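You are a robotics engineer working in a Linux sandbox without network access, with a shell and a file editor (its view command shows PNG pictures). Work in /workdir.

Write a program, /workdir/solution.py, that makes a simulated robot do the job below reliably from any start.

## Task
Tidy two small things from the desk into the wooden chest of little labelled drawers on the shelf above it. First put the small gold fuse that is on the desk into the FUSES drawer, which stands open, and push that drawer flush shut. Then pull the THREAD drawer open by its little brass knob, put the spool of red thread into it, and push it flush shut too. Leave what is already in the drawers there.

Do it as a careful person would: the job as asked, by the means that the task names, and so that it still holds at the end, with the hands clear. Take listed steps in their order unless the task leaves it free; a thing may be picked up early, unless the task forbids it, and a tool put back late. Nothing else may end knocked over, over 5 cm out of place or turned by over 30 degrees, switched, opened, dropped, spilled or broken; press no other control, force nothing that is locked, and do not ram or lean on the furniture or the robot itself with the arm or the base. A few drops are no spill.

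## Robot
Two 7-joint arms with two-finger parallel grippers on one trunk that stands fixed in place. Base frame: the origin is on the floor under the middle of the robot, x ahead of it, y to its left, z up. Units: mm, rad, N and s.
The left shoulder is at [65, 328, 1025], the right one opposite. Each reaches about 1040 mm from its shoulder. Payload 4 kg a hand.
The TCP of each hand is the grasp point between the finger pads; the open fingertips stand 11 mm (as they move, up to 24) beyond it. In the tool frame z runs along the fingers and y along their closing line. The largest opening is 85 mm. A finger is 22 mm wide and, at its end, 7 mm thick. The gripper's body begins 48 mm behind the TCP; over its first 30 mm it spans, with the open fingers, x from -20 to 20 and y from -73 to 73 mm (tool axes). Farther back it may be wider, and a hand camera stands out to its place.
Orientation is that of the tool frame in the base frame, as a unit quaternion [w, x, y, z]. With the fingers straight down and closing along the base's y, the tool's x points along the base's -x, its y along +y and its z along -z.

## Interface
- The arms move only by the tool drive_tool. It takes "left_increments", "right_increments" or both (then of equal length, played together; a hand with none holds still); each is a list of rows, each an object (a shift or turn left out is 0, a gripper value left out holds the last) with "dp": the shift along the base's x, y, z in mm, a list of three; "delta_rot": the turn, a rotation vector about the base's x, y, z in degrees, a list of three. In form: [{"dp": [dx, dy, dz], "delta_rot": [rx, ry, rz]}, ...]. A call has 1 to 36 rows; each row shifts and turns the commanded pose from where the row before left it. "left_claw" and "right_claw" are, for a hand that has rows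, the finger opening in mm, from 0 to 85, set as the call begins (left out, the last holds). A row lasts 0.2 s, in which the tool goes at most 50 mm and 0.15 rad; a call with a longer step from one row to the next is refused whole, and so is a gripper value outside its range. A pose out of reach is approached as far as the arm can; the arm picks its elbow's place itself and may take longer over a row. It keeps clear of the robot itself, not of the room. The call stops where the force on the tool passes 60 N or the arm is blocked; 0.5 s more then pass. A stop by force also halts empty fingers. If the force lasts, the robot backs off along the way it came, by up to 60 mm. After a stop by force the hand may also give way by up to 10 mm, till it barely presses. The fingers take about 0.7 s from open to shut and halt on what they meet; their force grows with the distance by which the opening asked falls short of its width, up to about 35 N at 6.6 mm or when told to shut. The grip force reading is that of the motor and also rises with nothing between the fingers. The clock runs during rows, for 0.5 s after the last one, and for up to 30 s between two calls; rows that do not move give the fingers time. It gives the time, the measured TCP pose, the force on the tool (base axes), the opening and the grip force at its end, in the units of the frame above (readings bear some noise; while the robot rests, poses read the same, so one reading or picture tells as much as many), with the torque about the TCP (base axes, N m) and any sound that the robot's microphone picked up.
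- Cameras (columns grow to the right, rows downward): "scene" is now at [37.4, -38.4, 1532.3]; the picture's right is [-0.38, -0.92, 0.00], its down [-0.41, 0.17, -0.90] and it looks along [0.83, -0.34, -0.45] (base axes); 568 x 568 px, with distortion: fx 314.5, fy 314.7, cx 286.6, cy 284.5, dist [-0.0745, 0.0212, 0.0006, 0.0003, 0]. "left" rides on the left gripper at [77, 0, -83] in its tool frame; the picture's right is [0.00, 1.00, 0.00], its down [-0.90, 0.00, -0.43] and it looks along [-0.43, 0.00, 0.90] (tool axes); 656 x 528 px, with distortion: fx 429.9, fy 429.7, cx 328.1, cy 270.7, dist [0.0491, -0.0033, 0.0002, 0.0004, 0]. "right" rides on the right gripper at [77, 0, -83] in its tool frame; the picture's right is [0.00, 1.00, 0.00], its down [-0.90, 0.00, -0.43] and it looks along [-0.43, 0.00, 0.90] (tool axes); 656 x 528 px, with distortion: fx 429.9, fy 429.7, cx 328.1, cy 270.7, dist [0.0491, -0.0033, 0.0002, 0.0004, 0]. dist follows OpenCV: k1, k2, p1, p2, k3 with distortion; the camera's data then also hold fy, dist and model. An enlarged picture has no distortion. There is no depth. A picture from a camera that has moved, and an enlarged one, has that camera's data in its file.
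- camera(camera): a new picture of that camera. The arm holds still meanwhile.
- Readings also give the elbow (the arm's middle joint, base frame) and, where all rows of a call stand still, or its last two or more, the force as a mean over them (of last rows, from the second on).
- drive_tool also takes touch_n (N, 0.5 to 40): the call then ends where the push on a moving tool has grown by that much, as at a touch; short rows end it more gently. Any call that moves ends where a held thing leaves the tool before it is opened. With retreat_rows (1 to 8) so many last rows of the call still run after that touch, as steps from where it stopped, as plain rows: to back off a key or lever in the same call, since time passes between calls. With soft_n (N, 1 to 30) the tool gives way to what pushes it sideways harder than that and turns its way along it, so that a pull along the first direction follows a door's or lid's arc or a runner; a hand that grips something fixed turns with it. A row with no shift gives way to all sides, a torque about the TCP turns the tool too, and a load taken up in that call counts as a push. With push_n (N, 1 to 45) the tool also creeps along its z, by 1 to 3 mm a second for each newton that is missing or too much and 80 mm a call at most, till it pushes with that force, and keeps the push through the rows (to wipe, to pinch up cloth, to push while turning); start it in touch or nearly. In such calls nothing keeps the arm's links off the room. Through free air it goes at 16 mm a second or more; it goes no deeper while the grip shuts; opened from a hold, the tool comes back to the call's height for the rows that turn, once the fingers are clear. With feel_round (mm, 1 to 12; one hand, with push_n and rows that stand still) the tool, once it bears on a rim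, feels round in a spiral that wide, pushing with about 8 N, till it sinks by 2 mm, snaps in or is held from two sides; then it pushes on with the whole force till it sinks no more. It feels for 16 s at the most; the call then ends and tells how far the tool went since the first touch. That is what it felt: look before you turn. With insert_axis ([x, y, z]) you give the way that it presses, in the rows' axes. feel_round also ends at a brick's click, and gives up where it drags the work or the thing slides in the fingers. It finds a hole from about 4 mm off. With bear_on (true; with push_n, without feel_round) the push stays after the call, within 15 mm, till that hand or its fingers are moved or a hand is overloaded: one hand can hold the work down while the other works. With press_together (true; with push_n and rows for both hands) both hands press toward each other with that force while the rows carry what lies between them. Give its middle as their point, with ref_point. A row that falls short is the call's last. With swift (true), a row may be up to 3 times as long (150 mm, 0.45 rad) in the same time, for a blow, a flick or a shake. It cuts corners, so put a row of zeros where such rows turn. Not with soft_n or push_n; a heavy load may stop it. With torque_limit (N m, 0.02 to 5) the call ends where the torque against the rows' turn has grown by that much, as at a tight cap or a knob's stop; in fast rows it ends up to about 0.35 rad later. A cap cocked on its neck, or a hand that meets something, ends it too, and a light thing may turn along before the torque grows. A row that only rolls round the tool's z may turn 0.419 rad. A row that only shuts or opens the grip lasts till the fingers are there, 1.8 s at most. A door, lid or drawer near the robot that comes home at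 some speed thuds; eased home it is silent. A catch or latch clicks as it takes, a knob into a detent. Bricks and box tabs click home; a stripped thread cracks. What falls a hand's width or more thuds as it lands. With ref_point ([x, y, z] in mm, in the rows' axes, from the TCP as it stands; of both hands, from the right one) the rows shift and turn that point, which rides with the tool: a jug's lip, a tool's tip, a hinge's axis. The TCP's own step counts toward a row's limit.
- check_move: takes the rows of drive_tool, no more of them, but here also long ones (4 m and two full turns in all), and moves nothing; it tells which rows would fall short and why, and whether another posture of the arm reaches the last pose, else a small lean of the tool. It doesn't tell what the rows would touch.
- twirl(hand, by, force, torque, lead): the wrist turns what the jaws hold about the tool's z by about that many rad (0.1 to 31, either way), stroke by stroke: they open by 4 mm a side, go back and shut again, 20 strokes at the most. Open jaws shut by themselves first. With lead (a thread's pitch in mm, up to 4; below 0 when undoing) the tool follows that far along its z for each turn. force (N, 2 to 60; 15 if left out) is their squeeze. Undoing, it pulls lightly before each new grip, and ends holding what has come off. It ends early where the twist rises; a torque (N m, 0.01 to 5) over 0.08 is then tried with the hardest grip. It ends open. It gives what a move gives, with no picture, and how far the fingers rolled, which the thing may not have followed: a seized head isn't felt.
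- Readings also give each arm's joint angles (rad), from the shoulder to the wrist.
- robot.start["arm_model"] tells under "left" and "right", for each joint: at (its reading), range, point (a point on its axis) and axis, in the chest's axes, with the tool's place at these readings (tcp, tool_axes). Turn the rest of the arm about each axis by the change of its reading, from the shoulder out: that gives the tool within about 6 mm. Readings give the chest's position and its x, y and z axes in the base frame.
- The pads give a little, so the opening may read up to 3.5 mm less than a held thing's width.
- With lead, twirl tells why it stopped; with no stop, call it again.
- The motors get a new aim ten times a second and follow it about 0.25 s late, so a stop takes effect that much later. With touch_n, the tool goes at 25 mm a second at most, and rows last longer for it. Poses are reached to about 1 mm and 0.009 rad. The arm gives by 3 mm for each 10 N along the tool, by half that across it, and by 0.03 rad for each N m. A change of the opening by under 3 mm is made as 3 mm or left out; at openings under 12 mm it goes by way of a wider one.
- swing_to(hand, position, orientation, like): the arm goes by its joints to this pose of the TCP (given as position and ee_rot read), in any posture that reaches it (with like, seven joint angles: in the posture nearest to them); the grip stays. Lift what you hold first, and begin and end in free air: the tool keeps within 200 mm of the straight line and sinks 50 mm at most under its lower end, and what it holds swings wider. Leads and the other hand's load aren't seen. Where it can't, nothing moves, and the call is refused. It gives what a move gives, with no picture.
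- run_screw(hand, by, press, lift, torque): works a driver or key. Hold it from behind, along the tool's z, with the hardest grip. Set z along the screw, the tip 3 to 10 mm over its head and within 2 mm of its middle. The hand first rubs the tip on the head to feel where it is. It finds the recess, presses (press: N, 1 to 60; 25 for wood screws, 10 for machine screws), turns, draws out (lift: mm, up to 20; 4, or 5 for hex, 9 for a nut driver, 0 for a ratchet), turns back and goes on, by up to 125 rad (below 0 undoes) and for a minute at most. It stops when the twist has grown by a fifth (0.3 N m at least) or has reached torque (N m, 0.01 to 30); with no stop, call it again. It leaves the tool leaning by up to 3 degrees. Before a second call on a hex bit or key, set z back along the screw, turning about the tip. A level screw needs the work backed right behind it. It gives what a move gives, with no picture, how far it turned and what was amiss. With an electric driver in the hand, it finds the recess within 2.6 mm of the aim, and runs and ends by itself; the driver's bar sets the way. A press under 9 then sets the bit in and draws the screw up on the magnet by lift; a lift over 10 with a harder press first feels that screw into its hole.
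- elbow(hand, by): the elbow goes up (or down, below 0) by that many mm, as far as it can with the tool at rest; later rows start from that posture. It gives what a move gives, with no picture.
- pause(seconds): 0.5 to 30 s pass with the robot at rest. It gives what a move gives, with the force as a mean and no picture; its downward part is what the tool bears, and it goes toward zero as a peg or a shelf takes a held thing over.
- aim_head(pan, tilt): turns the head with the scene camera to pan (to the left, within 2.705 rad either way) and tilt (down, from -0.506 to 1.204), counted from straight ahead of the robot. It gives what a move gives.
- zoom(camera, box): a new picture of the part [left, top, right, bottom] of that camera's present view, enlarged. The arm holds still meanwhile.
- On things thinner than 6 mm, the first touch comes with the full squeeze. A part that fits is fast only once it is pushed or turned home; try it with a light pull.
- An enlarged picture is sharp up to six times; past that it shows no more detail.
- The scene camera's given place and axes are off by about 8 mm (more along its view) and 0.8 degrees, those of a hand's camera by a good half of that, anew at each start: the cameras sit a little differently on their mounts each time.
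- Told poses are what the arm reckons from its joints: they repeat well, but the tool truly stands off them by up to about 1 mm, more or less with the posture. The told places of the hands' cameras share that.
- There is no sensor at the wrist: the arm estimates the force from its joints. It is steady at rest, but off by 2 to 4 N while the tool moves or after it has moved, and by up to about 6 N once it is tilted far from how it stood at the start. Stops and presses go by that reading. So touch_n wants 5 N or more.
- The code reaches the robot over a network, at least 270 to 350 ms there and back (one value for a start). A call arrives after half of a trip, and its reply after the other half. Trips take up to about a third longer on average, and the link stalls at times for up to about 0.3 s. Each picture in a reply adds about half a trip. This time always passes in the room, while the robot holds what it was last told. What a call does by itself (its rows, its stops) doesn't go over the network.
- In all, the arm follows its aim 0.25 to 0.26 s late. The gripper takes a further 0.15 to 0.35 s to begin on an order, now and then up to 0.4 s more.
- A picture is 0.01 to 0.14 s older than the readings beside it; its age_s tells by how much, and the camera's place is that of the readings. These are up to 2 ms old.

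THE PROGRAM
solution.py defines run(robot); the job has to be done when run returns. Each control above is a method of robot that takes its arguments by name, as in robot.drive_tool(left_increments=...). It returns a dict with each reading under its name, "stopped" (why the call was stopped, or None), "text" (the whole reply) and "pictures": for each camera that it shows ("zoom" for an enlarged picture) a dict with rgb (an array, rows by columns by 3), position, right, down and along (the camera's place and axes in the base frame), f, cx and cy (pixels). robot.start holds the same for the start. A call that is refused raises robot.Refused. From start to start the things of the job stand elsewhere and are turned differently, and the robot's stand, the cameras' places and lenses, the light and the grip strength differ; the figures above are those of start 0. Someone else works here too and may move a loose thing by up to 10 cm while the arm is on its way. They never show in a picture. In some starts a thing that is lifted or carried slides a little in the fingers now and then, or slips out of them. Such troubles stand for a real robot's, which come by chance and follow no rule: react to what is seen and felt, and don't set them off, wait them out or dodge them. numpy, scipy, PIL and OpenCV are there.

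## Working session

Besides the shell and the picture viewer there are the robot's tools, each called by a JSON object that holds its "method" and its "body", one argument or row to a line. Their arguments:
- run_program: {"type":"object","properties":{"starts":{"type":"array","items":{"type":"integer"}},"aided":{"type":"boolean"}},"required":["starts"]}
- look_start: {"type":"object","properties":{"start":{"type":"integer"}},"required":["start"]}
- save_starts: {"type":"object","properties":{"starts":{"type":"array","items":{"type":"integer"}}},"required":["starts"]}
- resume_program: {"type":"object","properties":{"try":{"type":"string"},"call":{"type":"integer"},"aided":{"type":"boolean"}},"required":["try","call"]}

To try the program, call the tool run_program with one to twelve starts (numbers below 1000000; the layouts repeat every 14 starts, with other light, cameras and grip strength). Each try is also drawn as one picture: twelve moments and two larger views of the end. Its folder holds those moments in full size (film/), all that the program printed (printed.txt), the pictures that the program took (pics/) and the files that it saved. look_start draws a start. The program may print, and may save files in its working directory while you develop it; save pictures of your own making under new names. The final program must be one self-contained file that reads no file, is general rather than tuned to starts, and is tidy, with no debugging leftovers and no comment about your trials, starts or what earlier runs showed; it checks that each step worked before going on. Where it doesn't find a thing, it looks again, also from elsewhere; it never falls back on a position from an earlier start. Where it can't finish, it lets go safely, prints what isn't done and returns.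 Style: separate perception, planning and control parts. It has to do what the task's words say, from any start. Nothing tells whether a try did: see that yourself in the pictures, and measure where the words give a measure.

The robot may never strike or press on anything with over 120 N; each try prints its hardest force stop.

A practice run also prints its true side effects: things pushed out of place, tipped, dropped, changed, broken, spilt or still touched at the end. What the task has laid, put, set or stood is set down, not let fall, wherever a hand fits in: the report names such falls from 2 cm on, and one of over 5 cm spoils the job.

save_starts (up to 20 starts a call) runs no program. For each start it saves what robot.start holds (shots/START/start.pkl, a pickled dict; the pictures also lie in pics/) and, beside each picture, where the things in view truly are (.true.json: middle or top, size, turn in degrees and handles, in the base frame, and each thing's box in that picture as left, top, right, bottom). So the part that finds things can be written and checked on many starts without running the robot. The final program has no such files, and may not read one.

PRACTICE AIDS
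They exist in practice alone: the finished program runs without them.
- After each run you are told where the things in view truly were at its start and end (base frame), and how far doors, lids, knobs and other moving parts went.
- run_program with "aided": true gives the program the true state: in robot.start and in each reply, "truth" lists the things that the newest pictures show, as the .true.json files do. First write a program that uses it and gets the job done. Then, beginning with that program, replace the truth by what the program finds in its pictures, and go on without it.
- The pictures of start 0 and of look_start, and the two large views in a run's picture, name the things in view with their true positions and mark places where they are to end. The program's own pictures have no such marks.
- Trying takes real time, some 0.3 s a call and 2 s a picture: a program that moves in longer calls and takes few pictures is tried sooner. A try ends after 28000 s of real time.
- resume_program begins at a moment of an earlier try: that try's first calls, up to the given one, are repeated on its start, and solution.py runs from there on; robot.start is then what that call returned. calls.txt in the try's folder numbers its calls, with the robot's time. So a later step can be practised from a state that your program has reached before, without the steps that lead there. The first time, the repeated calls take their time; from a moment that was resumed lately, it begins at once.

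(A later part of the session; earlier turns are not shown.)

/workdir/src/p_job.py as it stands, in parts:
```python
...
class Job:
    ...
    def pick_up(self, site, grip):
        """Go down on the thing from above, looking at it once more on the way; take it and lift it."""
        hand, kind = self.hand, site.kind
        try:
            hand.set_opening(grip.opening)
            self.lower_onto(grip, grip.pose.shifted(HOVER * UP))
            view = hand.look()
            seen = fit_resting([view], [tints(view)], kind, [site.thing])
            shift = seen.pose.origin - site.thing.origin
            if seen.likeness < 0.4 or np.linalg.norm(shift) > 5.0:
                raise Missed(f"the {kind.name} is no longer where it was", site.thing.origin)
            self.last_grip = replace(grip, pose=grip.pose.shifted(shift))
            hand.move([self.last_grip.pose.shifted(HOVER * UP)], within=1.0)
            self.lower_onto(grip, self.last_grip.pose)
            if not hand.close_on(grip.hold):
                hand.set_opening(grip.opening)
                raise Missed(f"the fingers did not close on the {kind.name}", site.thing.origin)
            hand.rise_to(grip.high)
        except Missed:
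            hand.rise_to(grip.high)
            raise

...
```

```bash
cd /workdir && sed -i 's/np.linalg.norm(shift) > 5.0/np.linalg.norm(shift) > 8.0/' src/p_job.py && cat src/a_base.py src/b_chest.py
```

```text
"""Tidy a fuse and a spool of thread from the desk into their labelled drawers.

Parts, in this order: shapes and geometry, perception, planning, control, the job.
Lengths are in mm, forces in N, and headings and pitches in degrees.
"""
from dataclasses import dataclass, field, replace
from functools import lru_cache
from itertools import chain, combinations, islice, takewhile

import cv2
import numpy as np
from scipy import ndimage
from scipy.optimize import least_squares, minimize
from scipy.spatial.distance import cdist
from scipy.spatial.transform import Rotation

# ======================================================================================
# Shapes and geometry
# ======================================================================================

UP = np.array([0.0, 0.0, 1.0])

# A drawer's axes: x into the chest, y to the left, z up, from the middle of its label.
CELL = np.array([105.0, 85.0])      # pitch of the drawers, across and up
LABEL = np.array([31.3, 7.5])       # half width and half height of a label
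DRAWER_HALF_WIDTH, DRAWER_LENGTH, DRAWER_WALL = 46.5, 155.0, 5.0
RIM_Z, FLOOR_Z, UNDERSIDE_Z = 17.0, -50.0, -55.0
KNOB_Z, KNOB_RADIUS, KNOB_HEAD, KNOB_LENGTH = -30.0, 10.0, 24.0, 32.0
DRAWER_TRAVEL = 115.0
SHELF_LEDGE, SHELF_DROP = 75.0, 95.0    # the shelf's front edge, and its underside below the lowest labels
BRACKET_DROP = 70.0
PAD_HALF_WIDTH, PAD_LENGTH, WIDE_OPEN = 11.0, 37.5, 85.0


class Trouble(Exception):
    """A step did not work."""


class NoWay(Trouble):
    """The robot refused a call; nothing has moved."""


class Missed(Trouble):
    """A thing was not caught, or got away, near a place."""

    def __init__(self, message, place):
        super().__init__(message)
        self.place = place


def unit(vector):
    return np.asarray(vector, float) / np.linalg.norm(vector)


def turn(axis, degrees):
    return Rotation.from_euler(axis, degrees, degrees=True).as_matrix()


def heading_of(vector):
    return float(np.degrees(np.arctan2(vector[1], vector[0])))


def wrap(degrees):
    return (degrees + 180.0) % 360.0 - 180.0


def tool_axes(heading, pitch, roll=0.0):
    """Fingers along the heading and pitched below level, with the hand's camera on top."""
    level = np.array([[0.0, 0.0, 1.0], [0.0, -1.0, 0.0], [1.0, 0.0, 0.0]])
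    return turn("z", heading) @ turn("y", pitch) @ level @ turn("z", roll)


def ring(count):
    angles = np.linspace(0.0, 2 * np.pi, count, endpoint=False)
    return np.c_[np.cos(angles), np.sin(angles), np.zeros(count)]


@dataclass
class Pose:
    """A place with axes (as columns), in the base frame unless said otherwise."""
    origin: np.ndarray
    axes: np.ndarray

    def out(self, local):
        return np.asarray(local, float) @ self.axes.T + self.origin

    def into(self, points):
        return (np.asarray(points, float) - self.origin) @ self.axes

    def shifted(self, shift):
        return Pose(self.origin + shift, self.axes)

    def at(self, local):
        return Pose(self.out(local), self.axes)

    def toward(self, other, share):
        spin = Rotation.from_matrix(other.axes @ self.axes.T).as_rotvec()
        return Pose(self.origin + share * (other.origin - self.origin),
                    Rotation.from_rotvec(share * spin).as_matrix() @ self.axes)

    def distance(self, other):
        """The shift in mm and the turn in rad between two poses."""
        return (np.linalg.norm(other.origin - self.origin),
                Rotation.from_matrix(other.axes @ self.axes.T).magnitude())


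@dataclass(frozen=True)
class Colour:
    """A hue (degrees) and its spread, its least strength against a grey ground, and the most as a multiple."""
    hue: float
    spread: float
    strength: float
    excess: float


@dataclass(frozen=True)
class Kind:
    """A small thing as a stack of cylinders (colour, radius, bottom, top) about its middle."""
    name: str
    parts: tuple
    own_colour: Colour      # which tells it from its neighbours
    grip_heights: tuple     # of the fingers' lowest corner over its lower end, best first
    lying_grip: float       # the same, along it, when it is taken lying
    slant: float            # by which its top end dips when it lies
    max_tilt: float         # at which it may be let go in the drawer

    @property
    def colours(self):
        return list(dict.fromkeys(part[0] for part in self.parts))

    @property
    def radius(self):
        return max(part[1] for part in self.parts)

    @property
    def half_height(self):
        return self.parts[-1][3]

    @property
    def reversible(self):
        return self.parts[0][:2] == self.parts[-1][:2]

    def rims(self, count=24):
        """For each part, points round its two ends."""
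        return np.array([np.vstack([ring(count) * radius + [0, 0, z] for z in (bottom, top)])
                         for _, radius, bottom, top in self.parts])

    def points(self):
        return np.vstack([ring(24) * radius + [0, 0, z] for _, radius, bottom, top in self.parts
                          for z in np.linspace(bottom, top, int((top - bottom) / 5) + 2)])


BRASS, GLASS = Colour(60.0, 15.0, 0.32, 6.0), Colour(175.0, 35.0, 0.1, 7.0)
WOOD, RED = Colour(35.0, 15.0, 0.28, 5.0), Colour(-8.0, 24.0, 0.22, 14.0)
FUSE = Kind("fuse", ((GLASS, 14.0, -14.0, -3.0), (BRASS, 10.5, -3.0, 14.0)), BRASS,
            grip_heights=(14.5,), lying_grip=16.0, slant=11.5, max_tilt=45.0)
SPOOL = Kind("spool", ((WOOD, 15.0, -22.0, -19.0), (RED, 13.0, -19.0, 19.0), (WOOD, 15.0, 19.0, 22.0)), RED,
             grip_heights=(26.0, 30.0), lying_grip=26.0, slant=0.0, max_tilt=10.0)


def fingertip(opening):
    """How far the fingertips stand beyond the TCP."""
    return np.sqrt(57.5 ** 2 - (opening / 2 - 5.7) ** 2) - 33.0


def box_points(x, y, z, step=3.0):
    spans = [np.linspace(low, high, int(np.ceil((high - low) / step)) + 1) for low, high in (x, y, z)]
    points = np.reshape(np.meshgrid(*spans), (3, -1)).T
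    return points[((points == points.min(0)) | (points == points.max(0))).any(1)]


def bar_points(start, end, half_thickness, half_width):
    """A link of a finger, between two places in the tool's y and z."""
    length, along = np.linalg.norm(np.subtract(end, start)), unit(np.subtract(end, start))
    points = box_points((-half_width, half_width), (-half_thickness, half_thickness),
                        (-0.7 * half_thickness, length + 0.7 * half_thickness))
    return np.c_[points[:, 0], start + points[:, 2:] * along + points[:, 1:2] * [along[1], -along[0]]]


@lru_cache(None)
def finger_parts(opening):
    """Points on the outside of each link of the two fingers, in the tool frame."""
    half, tip = opening / 2, fingertip(opening)
    swing = np.arctan2(half - 5.7, tip + 33.0) - np.arctan2(37.0, 44.0)
    crank = (30.6 + 31.5 * np.cos(swing) - 3.8 * np.sin(swing), -83.5 - 31.5 * np.sin(swing) - 3.8 * np.cos(swing))
    knuckle, heel = (half + 25.5, tip - 51.0), (half + 7.5, tip - 44.5)
    parts = [box_points((-PAD_HALF_WIDTH, PAD_HALF_WIDTH), (half, half + 7), (tip - PAD_LENGTH, tip)),
             box_points((-8, 8), (half + 7, half + 13), (tip - 40, tip - 6)),
             bar_points(knuckle, crank, 5.5, 13.5), bar_points((13.2, -77.5), heel, 6.0, 19.5),
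             bar_points(heel, knuckle, 6.0, 8.0)]
    return parts + [part * [1, -1, 1] for part in parts]


@lru_cache(None)
def hand_points(opening):
    """Points on the outside of the gripper, its camera and the wrist, in the tool frame."""
    rounds = [(39, z) for z in range(-97, -140, -8)] + [(46, z) for z in range(-140, -300, -12)]
    boxes = [((-20, 20), (-42, 42), (-97, -63)), ((-68, -38), (-20, 20), (-117, -78)),
             ((66, 102), (-21, 21), (-100, -61)), ((40, 80), (-47, 47), (-160, -135))]
    return np.vstack(finger_parts(opening) + [ring(32) * radius + [0, 0, z] for radius, z in rounds]
                     + [box_points(*box, step=6.0) for box in boxes])


# ======================================================================================
# Perception: pictures
# ======================================================================================

class View:
    """A picture with its camera. The mount error is shared by all views of that camera."""

    def __init__(self, picture, mount_error=None):
        self.rgb = np.ascontiguousarray(picture["rgb"], np.uint8)
        self.size = np.array(self.rgb.shape[1::-1])
        self.focal = np.array([picture["f"], picture.get("fy", picture["f"])], float)
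        self.centre = np.array([picture["cx"], picture["cy"]], float)
        self.dist = np.array(picture.get("dist", np.zeros(5)), float)
        axes = np.c_[picture["right"], picture["down"], picture["along"]]
        self.told = Pose(np.array(picture["position"], float), Rotation.from_matrix(axes).as_matrix())
        self.mount_error = np.zeros(6) if mount_error is None else mount_error
        self.clear = np.ones(self.rgb.shape[:2], np.float32)

    def hide(self, parts):
        """Mark the pixels that these convex parts (of the robot's own hand) cover."""
        for points in parts:
            hull = cv2.convexHull(np.clip(self.project(points), -2000, 2000).astype(np.int32))
            cv2.fillConvexPoly(self.clear, hull, 0.0)
        self.clear = cv2.erode(self.clear, np.ones((9, 9), np.uint8))

    def pose(self, error=None):
        error = self.mount_error if error is None else error
        return Pose(self.told.out(error[:3]),
                    self.told.axes @ Rotation.from_rotvec(error[3:], degrees=True).as_matrix())

    def project(self, points, error=None):
        local = self.pose(error).into(points)
        x, y = np.moveaxis(local[..., :2] / np.maximum(local[..., 2:], 1e-3), -1, 0)
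        k1, k2, p1, p2, k3 = self.dist
        r2 = np.minimum(x * x + y * y, 3.0)
        radial = 1 + r2 * (k1 + r2 * (k2 + r2 * k3))
        bent = np.stack([x * radial + 2 * p1 * x * y + p2 * (r2 + 2 * x * x),
                         y * radial + 2 * p2 * x * y + p1 * (r2 + 2 * y * y)], -1)
        return bent * self.focal + self.centre

    def rays(self, pixels):
        matrix = np.array([[self.focal[0], 0, self.centre[0]], [0, self.focal[1], self.centre[1]], [0, 0, 1]])
        flat = cv2.undistortPoints(np.reshape(pixels, (-1, 1, 2)).astype(float), matrix, self.dist)[:, 0]
        return np.c_[flat, np.ones(len(flat))] @ self.pose().axes.T

    def on_level(self, pixels, z):
        """Where the pixels' rays meet the level plane at height z."""
        rays, eye = self.rays(pixels), self.pose().origin
        return eye + rays * (z - eye[2]) / np.minimum(rays[:, 2:], -1e-3)

    def shows(self, points, margin=0.0):
        pixels = self.project(points)
        return ((pixels >= margin) & (pixels <= self.size - 1 - margin)).all(-1)

    def sample(self, image, points, outside=0.0):
        """The values of an image of this view at a 2D array of points."""
        pixels = np.clip(self.project(points), -9, 9999).astype(np.float32)
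        return cv2.remap(image, pixels, None, cv2.INTER_LINEAR, borderValue=(outside,) * 3)


def blur(image, sigma):
    return cv2.GaussianBlur(np.asarray(image, np.float32), (0, 0), sigma)


def plane_grid(origin, rows_axis, columns_axis, rows, columns):
    return origin + np.multiply.outer(rows, rows_axis)[:, None] + np.multiply.outer(columns, columns_axis)[None]


# ======================================================================================
# Perception: the chest of drawers
# ======================================================================================

MOUNT_SPREAD = np.repeat([6.0, 0.8], 3)     # how far a camera may sit off its told place (mm, degrees)
POSE_SPREAD = np.repeat([0.5, 0.1], 3)      # and how much more each told pose may stray
LEGIBLE = 0.6
LABEL_CORNERS = np.c_[np.zeros(4), LABEL * [[1, 1], [-1, 1], [-1, -1], [1, -1]]]


@dataclass
class Chest:
    """The plane of the shut fronts, with its origin on the label of cell (0, 0)."""
    origin: np.ndarray
    heading: float
    cells: list = field(default_factory=list)
    openings: dict = field(default_factory=dict)

    @property
    def frame(self):
        return Pose(self.origin, turn("z", self.heading))

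    def slot(self, cell):
        return self.frame.at([0.0, *(CELL * cell)])

    def drawer(self, cell, opening=None):
        return self.slot(cell).at([-(self.openings.get(cell, 0.0) if opening is None else opening), 0, 0])


def paleness(view):
    return view.rgb[..., 2].astype(np.float32)


def label_blobs(view):
    """Middles and areas (px) of oblong pale patches on a wood-coloured ground."""
    pale, rgb = blur(paleness(view), 0.7), view.rgb.astype(np.float32)
    span = int(view.focal[0] / 20) | 1
    ground = cv2.medianBlur(pale.astype(np.uint8), min(2 * span + 1, 151)).astype(np.float32)
    close = np.ones((3, int(view.focal[0] / 110) | 1), np.uint8)
    mask = cv2.morphologyEx((pale > 1.7 * ground + 12).astype(np.uint8), cv2.MORPH_CLOSE, close)
    blobs = []
    for contour in cv2.findContours(mask, cv2.RETR_EXTERNAL, cv2.CHAIN_APPROX_SIMPLE)[0]:
        middle, sides, _ = cv2.minAreaRect(contour)
        short, long = sorted(np.add(sides, 1.0))
        if not (0.025 < long / view.focal[0] < 0.2 and 2.0 < long / short < 7.0):
            continue
        x, y, w, h = cv2.boundingRect(contour)
        around = rgb[max(y - h, 0):y + 2 * h, max(x - h, 0):x + w + h].reshape(-1, 3)
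        red, green, blue = np.median(around, axis=0)
        if w > h and red > 1.15 * green > 1.15 * blue:
            blobs.append([*middle, long * short])
    return np.reshape(blobs, (-1, 3))


def whole_block(cells):
    """All cells of the rows and columns that the given ones span."""
    columns, rows = (range(min(index), max(index) + 1) for index in zip(*cells))
    return [(column, row) for column in columns for row in rows]


def guess_chest(view):
    """The upright plane on which most label blobs fall into the drawers' lattice."""
    blobs = label_blobs(view)
    if len(blobs) < 6:
        return None
    rays, eye = view.rays(blobs[:, :2]), view.pose().origin
    depths = np.arange(350.0, 1500.0, 4.0)
    best_score, best = 0.0, None
    for heading in heading_of(np.median(rays, axis=0)) + np.arange(-60.0, 60.0):
        local = rays @ turn("z", heading)
        ahead = np.maximum(local[:, 0], 0.05)
        spots = depths[:, None, None] * (local[:, 1:] / ahead[:, None])
        areas = blobs[:, 2] * (depths[:, None] / view.focal[0]) ** 2 / ahead ** 3
        weights = np.exp(-2 * np.log(areas / (4.8 * LABEL.prod())) ** 2)
        phases = (np.exp(2j * np.pi * spots / CELL) * weights[..., None]).sum(1)
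        scores = np.abs(phases).sum(1) / 2
        k = scores.argmax()
        if scores[k] > best_score:
            best_score, best = scores[k], (heading, depths[k], np.angle(phases[k]) / (2 * np.pi) * CELL, spots[k])
    if best_score < 4.0:
        return None
    heading, depth, offset, spots = best
    steps = (spots - offset) / CELL
    cells = np.round(steps)[(np.abs(steps - np.round(steps)) * CELL).max(1) < 12].astype(int)
    if len(cells) < 6:
        return None
    filled = np.zeros(np.ptp(cells, axis=0) + 1, bool)
    filled[tuple((cells - cells.min(0)).T)] = True
    groups = ndimage.label(filled)[0]
    block = np.argwhere(groups == np.bincount(groups[filled]).argmax()) + cells.min(0)
    if len(block) < 6 or np.ptp(block, axis=0).min() < 1:
        return None
    return Chest(eye + turn("z", heading) @ [depth, *offset], heading, whole_block(block))


def label_patch(view, drawer, margin, step):
    """The drawer's front around its label, seen square on."""
    across, up = (np.arange(-round((half + margin) / step), round((half + margin) / step) + 1) * step
                  for half in LABEL)
    return view.sample(paleness(view), plane_grid(drawer.origin, -UP, -drawer.axes[:, 1], up, across))


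def edge_line(patch, expected, span):
    """The line (offset, slope) along which the patch turns pale, going down its rows near a given one."""
    first = int(round(expected)) - 6
    band = np.gradient(blur(patch, 1.0), axis=0)[first:first + 13, span]
    peak = np.clip(band.argmax(0), 2, 10)
    near = np.arange(-2, 3)[:, None] + peak
    weights = np.maximum(np.take_along_axis(band, near, 0), 1e-3) ** 2
    rows = first + (weights * near).sum(0) / weights.sum(0)
    slope, offset = np.polyfit(span, rows, 1)
    return offset, slope, np.std(rows - offset - slope * span)


def measure_label(view, drawer, reach):
    """The pixels of the corners of the label that lies within reach of its expected place, or None."""
    step, border = 0.5, 5.0
    if not view.shows(drawer.out(LABEL_CORNERS * 1.1), 3).all():
        return None
    patch = label_patch(view, drawer, reach + border, step)
    rim, (wide, high) = int(border / step), np.round(2 * LABEL / step).astype(int)
    template = np.pad(np.ones((high, wide), np.float32), rim)
    filled = cv2.morphologyEx(patch, cv2.MORPH_CLOSE, np.ones((9, 13), np.uint8))
    _, likeness, _, (left, top) = cv2.minMaxLoc(cv2.matchTemplate(filled, template, cv2.TM_CCOEFF_NORMED))
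    if likeness < 0.8:
        return None
    left, top, (rows, columns) = left + rim, top + rim, patch.shape
    along, down = np.arange(left + 6, left + wide - 6), np.arange(top + 4, top + high - 4)
    lines = [edge_line(filled, top - 0.5, along), edge_line(-filled, top + high - 0.5, along),
             edge_line(filled.T, left - 0.5, down), edge_line(-filled.T, left + wide - 0.5, down)]
    if max(line[2] for line in lines) > 1.0:
        return None
    corners = []
    for level, side in ((0, 2), (0, 3), (1, 3), (1, 2)):
        row = lines[level][0] + lines[level][1] * (left if side == 2 else left + wide)
        column = lines[side][0] + lines[side][1] * (top + high / 2)
        corners.append([0.0, ((columns - 1) / 2 - column) * step, ((rows - 1) / 2 - row) * step])
    return view.project(drawer.out(corners))


def middle_of(corners):
    """Where the diagonals of a quadrangle cross."""
    share = np.linalg.solve(np.c_[corners[2] - corners[0], corners[1] - corners[3]], corners[1] - corners[0])[0]
    return corners[0] + share * (corners[2] - corners[0])


def shut_labels(view, chest, cells, reach):
    """The middles of the shut drawers' labels that a view shows: in the chest's frame, and as pixels."""
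    found = [(cell, measure_label(view, chest.slot(cell), reach)) for cell in cells
             if chest.openings.get(cell, 0.0) < 0.5]
    found = [(cell, corners) for cell, corners in found if corners is not None]
    return (np.array([[0.0, *(CELL * cell)] for cell, _ in found]),
            np.array([middle_of(corners) for _, corners in found]))


def fit_chest(views, chest, reach):
    """Refit the chest's place and the mount error of the views' camera to the labels; tells whether they fit."""
    seen = [(view, *shut_labels(view, chest, chest.cells, reach)) for view in views]
    seen = [sight for sight in seen if len(sight[1]) >= 3]
    if len(seen) < min(len(views), 3):
        return False

    def misses(x):
        frame, mount, strays = Pose(x[:3], turn("z", x[3])), x[4:10], x[10:].reshape(-1, 6)
        terms = [(view.project(frame.out(local), mount + stray) - pixels).ravel() / 0.3
                 for (view, local, pixels), stray in zip(seen, strays)]
        return np.concatenate(terms + [mount / MOUNT_SPREAD, (strays / POSE_SPREAD).ravel()])

    first = np.r_[chest.origin, chest.heading, views[0].mount_error, np.zeros(6 * len(seen))]
    fit = least_squares(misses, first, loss="soft_l1", f_scale=2.0)
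    if np.median(np.abs(fit.fun)) > 3.0:
        return False
    chest.origin, chest.heading = fit.x[:3], fit.x[3]
    views[0].mount_error[:] = fit.x[4:10]
    return True


def measure_opening(view, chest, cell):
    """How far a drawer stands out, judged against the shut ones around it, and its label's corners; or None."""
    local, pixels = shut_labels(view, chest, [other for other in chest.cells
                                              if 0 < np.abs(np.subtract(other, cell)).max() <= 2], 5.0)
    error = view.mount_error
    if len(local) >= 2:
        error = least_squares(lambda e: np.r_[(view.project(chest.frame.out(local), e) - pixels).ravel() / 0.3,
                                              (e - view.mount_error) / (2 * POSE_SPREAD)], error, loss="soft_l1").x

    def misses(opening, corners):
        drawer = chest.drawer(cell, opening[0])
        middle = view.project(drawer.origin, error) - middle_of(corners)
        outline = view.project(drawer.out(LABEL_CORNERS), error) - corners - middle
        scale = np.linalg.norm(drawer.origin - view.pose().origin) / view.focal[0]
        return scale * np.r_[middle, 0.15 * outline.ravel()]

    best_miss, best = 2.0, None
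    for guess in np.arange(0.0, DRAWER_TRAVEL + 5, 8.0):
        corners = measure_label(view, chest.drawer(cell, guess), 6.0)
        if corners is not None:
            fit = least_squares(misses, [guess], args=(corners,))
            if np.linalg.norm(fit.fun) < best_miss and fit.x[0] > -15.0:
                best_miss, best = np.linalg.norm(fit.fun), (float(fit.x[0]), corners)
    return best


def inked_part(ink):
    """The part of an image that bears ink, at a standard size, with its mean taken off."""
    rows, columns = (np.flatnonzero((ink > 0.5).any(axis)) for axis in (1, 0))
    if len(rows) < 3 or len(columns) < 3:
        return np.zeros((16, 96), np.float32)
    part = blur(cv2.resize(ink[rows[0]:rows[-1] + 1, columns[0]:columns[-1] + 1], (96, 16),
                           interpolation=cv2.INTER_AREA), 1.0)
    return (part - part.mean()) / np.linalg.norm(part - part.mean())


@lru_cache(None)
def printed(word):
    canvas = np.zeros((120, 80 * len(word) + 40), np.uint8)
    cv2.putText(canvas, word, (20, 95), cv2.FONT_HERSHEY_SIMPLEX, 3.0, 255, 10, cv2.LINE_AA)
    return inked_part(canvas.astype(np.float32) / 255)


def word_likeness(view, corners, word):
    """How much the label with these corners reads like the word, from -1 to 1."""
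    target = np.float32([[-5, -5], [245, -5], [245, 57], [-5, 57]])
    patch = cv2.warpPerspective(paleness(view), cv2.getPerspectiveTransform(np.float32(corners), target), (240, 52),
                                flags=cv2.INTER_CUBIC)
    dark, pale = np.percentile(patch, [3, 90])
    return float((inked_part(np.clip((pale - patch) / max(pale - dark, 1.0), 0, 1)) * printed(word)).sum())


def read_drawers(view, chest, words):
    """Note which drawers there are and which stand open; give the cells of those that bear the words."""
    labels = {cell: measure_opening(view, chest, cell) for cell in chest.cells}
    labels = {cell: label for cell, label in labels.items() if label is not None}
    chest.cells = whole_block(labels or chest.cells)
    chest.openings.update({cell: opening for cell, (opening, _) in labels.items() if opening > 30.0})
    found = {}
    for word in words:
        scores = {cell: word_likeness(view, corners, word) for cell, (_, corners) in labels.items()}
        best, second = (sorted(scores.values(), reverse=True) + [0.0, 0.0])[:2]
        if best > LEGIBLE and best > second + 0.2:
            found[word] = max(scores, key=scores.get)
    return found
```

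```bash
cd /workdir && cat src/c_desk.py src/c_things.py
```

```text
# ======================================================================================
# Perception: the desk and what is in the way on it
# ======================================================================================

USUAL_DESK_Z, DESK_Z_RANGE = 750.0, 70.0
DESK_DEPTH = 500.0      # the most that the desk reaches out before the chest
CLUTTER_HEIGHT = 170.0


def grain(view):
    """The fine pattern of a picture, scaled to a like contrast everywhere, and its contrast."""
    shade = np.log(view.rgb.mean(-1) + 8.0)
    fine = blur(shade, 1.1) - blur(shade, 3.5)
    return fine / np.sqrt(blur(fine ** 2, 5.0) + 0.003 ** 2), np.sqrt(blur(fine ** 2, 3.0))


def level_grid(frame, xs, ys):
    return plane_grid(frame.origin, frame.axes[:, 0], frame.axes[:, 1], xs, ys)


def measure_desk_height(views, spot, reach):
    """The height, within reach of a spot's, at which the views agree on the desk's grain around it; or None."""
    if len(views) < 3:
        return None
    grains, span = [grain(view)[0] for view in views], np.arange(-130.0, 130.0, 2.5)

    def agreement(z):
        points = level_grid(Pose(np.r_[spot[:2], z], np.eye(3)), span, span)
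        patches = [view.sample(image, points) for view, image in zip(views, grains)]
        return np.mean(np.sum(patches, 0) ** 2 - np.sum(np.square(patches), 0)) / (len(views) * (len(views) - 1))

    coarse = max(spot[2] + np.arange(-reach, reach + 1.0, 2.0), key=agreement)
    fine = max(coarse + np.arange(-2.0, 2.1, 0.25), key=agreement)
    return float(fine) if agreement(fine) > 0.04 else None


def bare_ground(views, points):
    """For each view, which of the desk's points it shows, and which of them it shows bare."""
    patches, energies = ([view.sample(image, points) for view, image in zip(views, images)]
                         for images in zip(*map(grain, views)))
    shown = [ndimage.binary_erosion(view.sample(view.clear, points) > 0.99, iterations=2) for view in views]
    bare = [np.zeros(points.shape[:2], bool) for _ in views]
    for i, j in combinations(range(len(views)), 2):
        (dx, dy), _ = cv2.phaseCorrelate(patches[i] * shown[j], patches[j] * shown[i])
        other = ndimage.shift(patches[j], np.clip([-dy, -dx], -2.0, 2.0), order=1)
        match = blur(patches[i] * other, 3.0) / np.sqrt(blur(patches[i] ** 2, 3.0) * blur(other ** 2, 3.0) + 0.01)
        agreed = (match > 0.62) & shown[i] & shown[j]
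        for k in (i, j) if agreed.any() else ():
            agreed &= energies[k] < 2.6 * np.median(energies[k][agreed])
        islands = ndimage.label(ndimage.binary_opening(agreed, iterations=3))[0]
        agreed = ndimage.binary_dilation((islands > 0) & (np.bincount(islands.ravel())[islands] > 500), iterations=2)
        bare[i] |= agreed
        bare[j] |= agreed
    return shown, bare


class DeskMap:
    """What stands on the desk round a thing. Space is free where a view shows the desk's grain through it."""

    STEP, VOXEL = 1.5, 3.0
    DEPTH_WEIGHTS = (1.0, 1.0, 0.4)     # the tops of things are carved less closely than their sides
    XS, YS = np.arange(-300.0, 180.0, STEP), np.arange(-270.0, 270.0, STEP)

    def __init__(self, views, frame, thing_points):
        """The frame lies on the desk under the thing, with x toward the wall."""
        self.frame = frame
        shown, bare = bare_ground(views, level_grid(frame, self.XS, self.YS))
        eyes = [frame.into(view.pose().origin) for view in views]
        self.open_ground = np.any(bare, 0)
        self.stands_free = 0.0
        for eye, mask in zip(eyes, bare):
            shadow = np.zeros(mask.shape, np.uint8)
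            cells = self.cells_behind(eye, frame.into(thing_points))
            cv2.fillConvexPoly(shadow, cv2.convexHull(cells[:, ::-1].astype(np.int32)), 1)
            distance = self.STEP * ndimage.distance_transform_edt(shadow == 0)
            free = mask[(distance > 9.0) & (distance < 18.0)].mean()
            self.stands_free = max(self.stands_free, free)
            mask |= distance < (8.0 if free > 0.55 else 0.0)
        on_desk = (np.arange(len(self.XS)) > np.argmax(self.open_ground.sum(1) > 25) + 8)[:, None]
        self.heights = self.carve(eyes, bare, [mask & on_desk for mask in shown])
        own = np.zeros(self.heights.shape, bool)
        own[tuple(np.round(self.index(thing_points)[:, :2]).astype(int).T)] = True
        self.heights[ndimage.distance_transform_edt(~ndimage.binary_fill_holes(own), self.VOXEL) < 10.0] = 0.0
        solid = np.arange(0.0, CLUTTER_HEIGHT + 30.0, self.VOXEL) < self.heights[..., None]
        solid[0, 0, 0] = True
        self.distances = self.VOXEL * (ndimage.distance_transform_edt(~solid)
                                       - ndimage.distance_transform_edt(solid, self.DEPTH_WEIGHTS))

    def cells_behind(self, eye, points):
        """The cells of the desk that an eye sees through these points."""
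        ground = eye[:2] + (points[:, :2] - eye[:2]) * eye[2] / (eye[2] - points[:, 2:])
        cells = np.round((ground - [self.XS[0], self.YS[0]]) / self.STEP).astype(int)
        return np.clip(cells, 0, [len(self.XS) - 1, len(self.YS) - 1])

    def carve(self, eyes, bare, shown):
        """The heights of what rises from the desk and is seen by the views, but seen through by none."""
        heights, corner = np.arange(0.0, CLUTTER_HEIGHT, self.VOXEL), np.array([self.XS[0], self.YS[0]])
        size = np.array([len(self.YS), len(self.XS)]) * self.STEP // self.VOXEL

        def behind(eye, mask, height):
            scale = eye[2] / (eye[2] - height)
            shift = (1.0 - scale) * (eye[:2] - corner) / self.STEP
            return cv2.warpAffine(np.uint8(mask), np.c_[np.eye(2) * scale * self.VOXEL / self.STEP, shift[::-1]],
                                  size.astype(int), flags=cv2.INTER_NEAREST | cv2.WARP_INVERSE_MAP)

        free, seen = (np.dstack([sum(behind(eye, mask, height) for eye, mask in zip(eyes, masks)) for height in heights])
                      for masks in (bare, [ndimage.binary_erosion(mask, iterations=4) for mask in shown]))
        bodies = ndimage.label(ndimage.binary_opening((seen >= 2) & (free == 0), np.ones((2, 2, 1))))[0]
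        solid = (bodies > 0) & np.isin(bodies, bodies[..., 0])
        return (solid * (heights + self.VOXEL)).max(2)

    def index(self, points):
        return (self.frame.into(points) - [self.XS[0], self.YS[0], 0.0]) / self.VOXEL

    def gaps(self, points):
        """The distance of each point from the other things on the desk; below 0 inside them."""
        index = np.maximum(self.index(points), [-np.inf, -np.inf, 0.0])
        return ndimage.map_coordinates(self.distances, index.T, order=1, cval=50.0)

    def roomiest_spot(self):
        """The place on the desk nearby that has the most bare ground about it."""
        room = ndimage.distance_transform_edt(np.pad(self.open_ground, 1), sampling=self.STEP)[1:-1, 1:-1]
        merit = np.minimum(room, 70.0) - 0.05 * np.hypot(*np.meshgrid(self.XS + 150.0, self.YS, indexing="ij"))
        i, j = np.unravel_index(merit.argmax(), merit.shape)
        return self.frame.out([self.XS[i], self.YS[j], 0.0])


# ======================================================================================
# Perception: the fuse and the spool
# ======================================================================================

CROP_REACH, CROP_SIZE = 46.0, 72        # mm round a thing, and pixels across them
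GLARE = 240
SURE_LIKENESS, GOOD_PROMISE, FAIR_PROMISE = 0.55, 0.55, 0.2
THING_AREA = 200.0


def tints(view):
    """Hue and strength of each pixel's colour as a complex number, against the greyish ground around it."""
    red, green, blue = np.moveaxis(np.log(blur(view.rgb, 0.7) + 6.0), -1, 0)
    tint = 2.0 * (red - green) + 1j * (green - blue)
    usable = (view.clear > 0) & (green > np.log(40.0)) & (red < np.log(245.0))
    greyish = tint[usable & (np.abs(tint - (0.25 + 0.12j)) < 0.5)]
    tint -= np.median(greyish.real) + 1j * np.median(greyish.imag) if len(greyish) > 500 else 0.25 + 0.12j
    ground = np.zeros_like(tint)
    for reach in (0.25, 0.18):
        weight = np.float32(usable & (np.abs(tint - ground) < reach))
        ground = (blur(weight * tint.real, 22.0) + 1j * blur(weight * tint.imag, 22.0)) / (blur(weight, 22.0) + 0.01)
    return tint - ground


def colour_share(tint, colour):
    """How surely each pixel has the colour, from 0 to 1."""
    off_hue = wrap(np.degrees(np.angle(tint)) - colour.hue) / colour.spread
    strength = np.abs(tint) / colour.strength
    return np.float32(np.clip(np.minimum(strength - 0.5, colour.excess - strength), 0.0, 1.0) / (1.0 + off_hue ** 6))


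class Crop:
    """The part of a view round one place, as evidence for the colours of a kind of thing."""

    def __init__(self, view, tint, kind, place):
        self.view, self.kind, self.eye, self.rims = view, kind, view.pose().origin, kind.rims()
        self.middle = view.project(place)
        self.step = 2 * CROP_REACH / CROP_SIZE * view.focal[0] / max(view.pose().into(place)[2], 30.0)
        span = (np.arange(CROP_SIZE) - (CROP_SIZE - 1) / 2) * self.step
        grid = (np.dstack(np.meshgrid(span, span)) + self.middle).astype(np.float32)
        real, imag, self.clear = (cv2.remap(np.float32(image), grid, None, cv2.INTER_LINEAR)
                                  for image in (tint.real, tint.imag, view.clear * (view.rgb[..., 2] < GLARE)))
        self.shares = np.array([colour_share(real + 1j * imag, colour) for colour in kind.colours])
        self.tinted = np.clip(np.hypot(real, imag) / 0.3 - 0.7, 0.0, 1.0)
        self.evidence = (2.0 * self.shares - 1.0) * self.clear

    def draw(self, pose):
        """For each colour, how much of each pixel a thing at that pose covers with it."""
        fine = 3
        pixels = ((self.view.project(pose.out(self.rims)) - self.middle) / self.step + CROP_SIZE / 2) * fine - 0.5
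        height, parts, colours = pose.into(self.eye)[2], self.kind.parts, self.kind.colours
        canvas = np.zeros((CROP_SIZE * fine, CROP_SIZE * fine), np.uint8)
        for k in sorted(range(len(parts)), key=lambda k: -max(parts[k][2] - height, height - parts[k][3])):
            hull = cv2.convexHull(np.round(np.clip(pixels[k], -999, 999) * 16).astype(np.int32))
            cv2.fillConvexPoly(canvas, hull, 1 + colours.index(parts[k][0]), shift=4)
        return np.array([cv2.resize(np.float32(canvas == 1 + k), (CROP_SIZE, CROP_SIZE), interpolation=cv2.INTER_AREA)
                         for k in range(len(colours))])

    def support(self, pose):
        return float((self.draw(pose) * self.evidence).sum())

    def tally(self, pose):
        """Pixels covered, of these visible, and of these as expected: by colour, and last for the grey ground."""
        drawn = self.draw(pose)
        whole = np.uint8(drawn.sum(0) > 0.5)
        halo = cv2.dilate(whole, np.ones((13, 13), np.uint8)) - cv2.dilate(whole, np.ones((3, 3), np.uint8))
        covered = np.array([*drawn, halo])
        visible = covered * self.clear
        return np.array([covered, visible, visible * [*self.shares, 1.0 - self.tinted]]).sum((2, 3))


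@dataclass
class Sighting:
    """A thing's pose (its middle, with z along its axis), and how well the pictures bear it out."""
    pose: Pose
    likeness: float     # of what is seen of it, from 0 to 1
    promise: float      # the likeness, lessened where it lies, is partly hidden or shows little of its own colour


def is_lying(pose):
    return abs(pose.axes[2, 2]) < 0.5


def best_fit(crops, pose_of, steps, penalty=lambda x: 0.0):
    """The pose, among those that pose_of makes from a few numbers, that the crops support most."""
    def cost(x):
        return penalty(x) - sum(crop.support(pose_of(x)) for crop in crops)

    simplex = np.vstack([np.zeros(len(steps)), np.diag(steps)])
    fit = minimize(cost, simplex[0], method="Nelder-Mead",
                   options={"initial_simplex": simplex, "xatol": 0.15, "fatol": 1.0, "maxfev": 60 * len(steps)})
    pose = pose_of(fit.x)
    covered, visible, found = sum(crop.tally(pose) for crop in crops)
    shares, area = (found + 10.0) / (visible + 10.0), max(visible[:-1].sum(), 120.0 * len(crops))
    likeness = found[:-1].sum() / area * min(1.0, 0.5 + shares[:-1].min()) * min(1.0, 0.1 + shares[-1])
    telling = found[crops[0].kind.colours.index(crops[0].kind.own_colour)] / area
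    promise = likeness * visible.sum() / (covered.sum() + 1.0) * min(1.0, 0.5 + 3.0 * telling)
    return Sighting(pose, likeness, promise * (0.7 if is_lying(pose) else 1.0))


def resting_poses(kind, place):
    """The ways in which a thing may rest on a place of the desk: on either end, or lying."""
    ends = [np.eye(3)] if kind.reversible else [np.eye(3), turn("x", 180.0)]
    sides = [turn("z", heading) @ turn("y", 90.0 + kind.slant)
             for heading in np.arange(0.0, 180.0 if kind.reversible else 360.0, 45.0)]
    return [Pose(place - (kind.points() @ axes[2]).min() * UP, axes) for axes in ends + sides]


def fit_resting(views, tint_maps, kind, starts):
    """Slide a thing, and turn it if it lies, from these poses till it fits the views best."""
    crops = [Crop(view, tint, kind, starts[0].origin) for view, tint in zip(views, tint_maps)]
    shifts = np.vstack([np.zeros(3), 7.0 * ring(6), 14.0 * ring(10)])

    def support(pose):
        return sum(crop.support(pose) for crop in crops)

    def refine(start):
        return best_fit(crops, lambda x: Pose(start.origin + [*x[:2], 0.0], turn("z", 4.0 * x[2:].sum()) @ start.axes),
                        [3.0] * (3 if is_lying(start) else 2))

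    starts = [max((start.shifted(shift) for shift in shifts), key=support) for start in starts]
    return max(map(refine, sorted(starts, key=support)[-3:]), key=lambda sighting: support(sighting.pose))


def find_things(view, kind, desk_z, spot, reach):
    """Sightings, best first, of what looks like a thing of that kind resting on the desk within reach of a spot."""
    tint, sightings = tints(view), []
    for colour in kind.colours:
        mask = cv2.morphologyEx(np.uint8(colour_share(tint, colour) * view.clear > 0.5), cv2.MORPH_OPEN,
                                np.ones((3, 3), np.uint8))
        _, _, stats, middles = cv2.connectedComponentsWithStats(mask)
        places = view.on_level(middles, desk_z + kind.half_height)
        depths = view.pose().into(places)[:, 2]
        sizes = stats[:, cv2.CC_STAT_AREA] * (depths / view.focal[0]) ** 2 / (4 * kind.radius * kind.half_height)
        likely = [k for k in range(1, len(sizes)) if 0.08 < sizes[k] < 2.0 and np.linalg.norm(places[k] - spot) < reach]
        for k in sorted(likely, key=lambda k: abs(np.log(sizes[k] / 0.5)))[:8]:
            sightings.append(fit_resting([view], [tint], kind, resting_poses(kind, np.r_[places[k, :2], desk_z])))
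    return sorted(sightings, key=lambda sighting: -sighting.promise)


def locate_near(views, kind, spot, reach):
    """The pose of a thing within reach of a spot on the desk, if all the views together bear it out; or None."""
    places = [spot]
    for view in views[::2]:
        for sighting in find_things(view, kind, spot[2], spot, reach)[:2]:
            if all(np.linalg.norm((sighting.pose.origin - place)[:2]) > 12.0 for place in places):
                places.append(np.r_[sighting.pose.origin[:2], spot[2]])
    tint_maps = [tints(view) for view in views]
    best = max((fit_resting(views, tint_maps, kind, resting_poses(kind, place)) for place in places),
               key=lambda sighting: sighting.likeness)
    return best.pose if best.likeness > SURE_LIKENESS else None


def standing_spools(view, drawer):
    """Places (x, y in the drawer's frame) of the spools that stand in an open drawer, by their pale tops."""
    step, radius, top = 1.0, SPOOL.radius, FLOOR_Z + 2 * SPOOL.half_height
    inner = DRAWER_HALF_WIDTH - DRAWER_WALL
    xs, ys = np.arange(-10.0, 130.0, step), np.arange(-inner - 8.0, inner + 8.5, step)
    shade = view.sample(np.log(blur(view.rgb[..., 0], 1.0) + 10.0), level_grid(drawer.at([0, 0, top]), xs, ys))
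    round_ = ring(36)[:, :2]
    middles = np.dstack(np.meshgrid(xs, ys, indexing="ij")).reshape(-1, 2)
    middles = middles[(middles[:, 0] > DRAWER_WALL + radius - 2) & (middles[:, 0] < 112.0)
                      & (np.abs(middles[:, 1]) < inner - radius + 2)]

    def circles(r):
        return ndimage.map_coordinates(shade, ((middles[:, None] + r * round_ - [xs[0], ys[0]]) / step).T, order=1)

    steps = np.clip((circles(radius - 2.0) - circles(radius + 2.0)) / 0.25, -1.0, 1.0).mean(0)
    found = []
    for k in np.argsort(-steps):
        if steps[k] < 0.72:
            break
        if all(np.linalg.norm(middles[k] - other) > 1.7 * radius for other in found):
            near = (np.linalg.norm(middles - middles[k], axis=1) < 4.0) & (steps > steps[k] - 0.05)
            found.append(middles[near].mean(0))
    return found


def changed_area(before, after, drawer, opening):
    """How much (square mm) of what two views show through a drawer's mouth has changed; 0 unless from one place."""
    if before.told.distance(after.told)[0] > 6.0:
        return 0
    inner = DRAWER_HALF_WIDTH - DRAWER_WALL - 3.0
    mouth = level_grid(drawer.at([0, 0, RIM_Z]), np.arange(DRAWER_WALL + 3.0, opening - 3.0), np.arange(-inner, inner))
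    old, new = (view.sample(np.log(blur(view.rgb, 1.5) + 15.0), mouth) for view in (before, after))
    kernel = np.ones((5, 5), np.uint8)
    new -= np.median(new - old, axis=(0, 1))
    change = np.maximum(new - cv2.dilate(old, kernel), cv2.erode(old, kernel) - new).max(-1)
    return int(ndimage.binary_opening(change > 0.15).sum())
```

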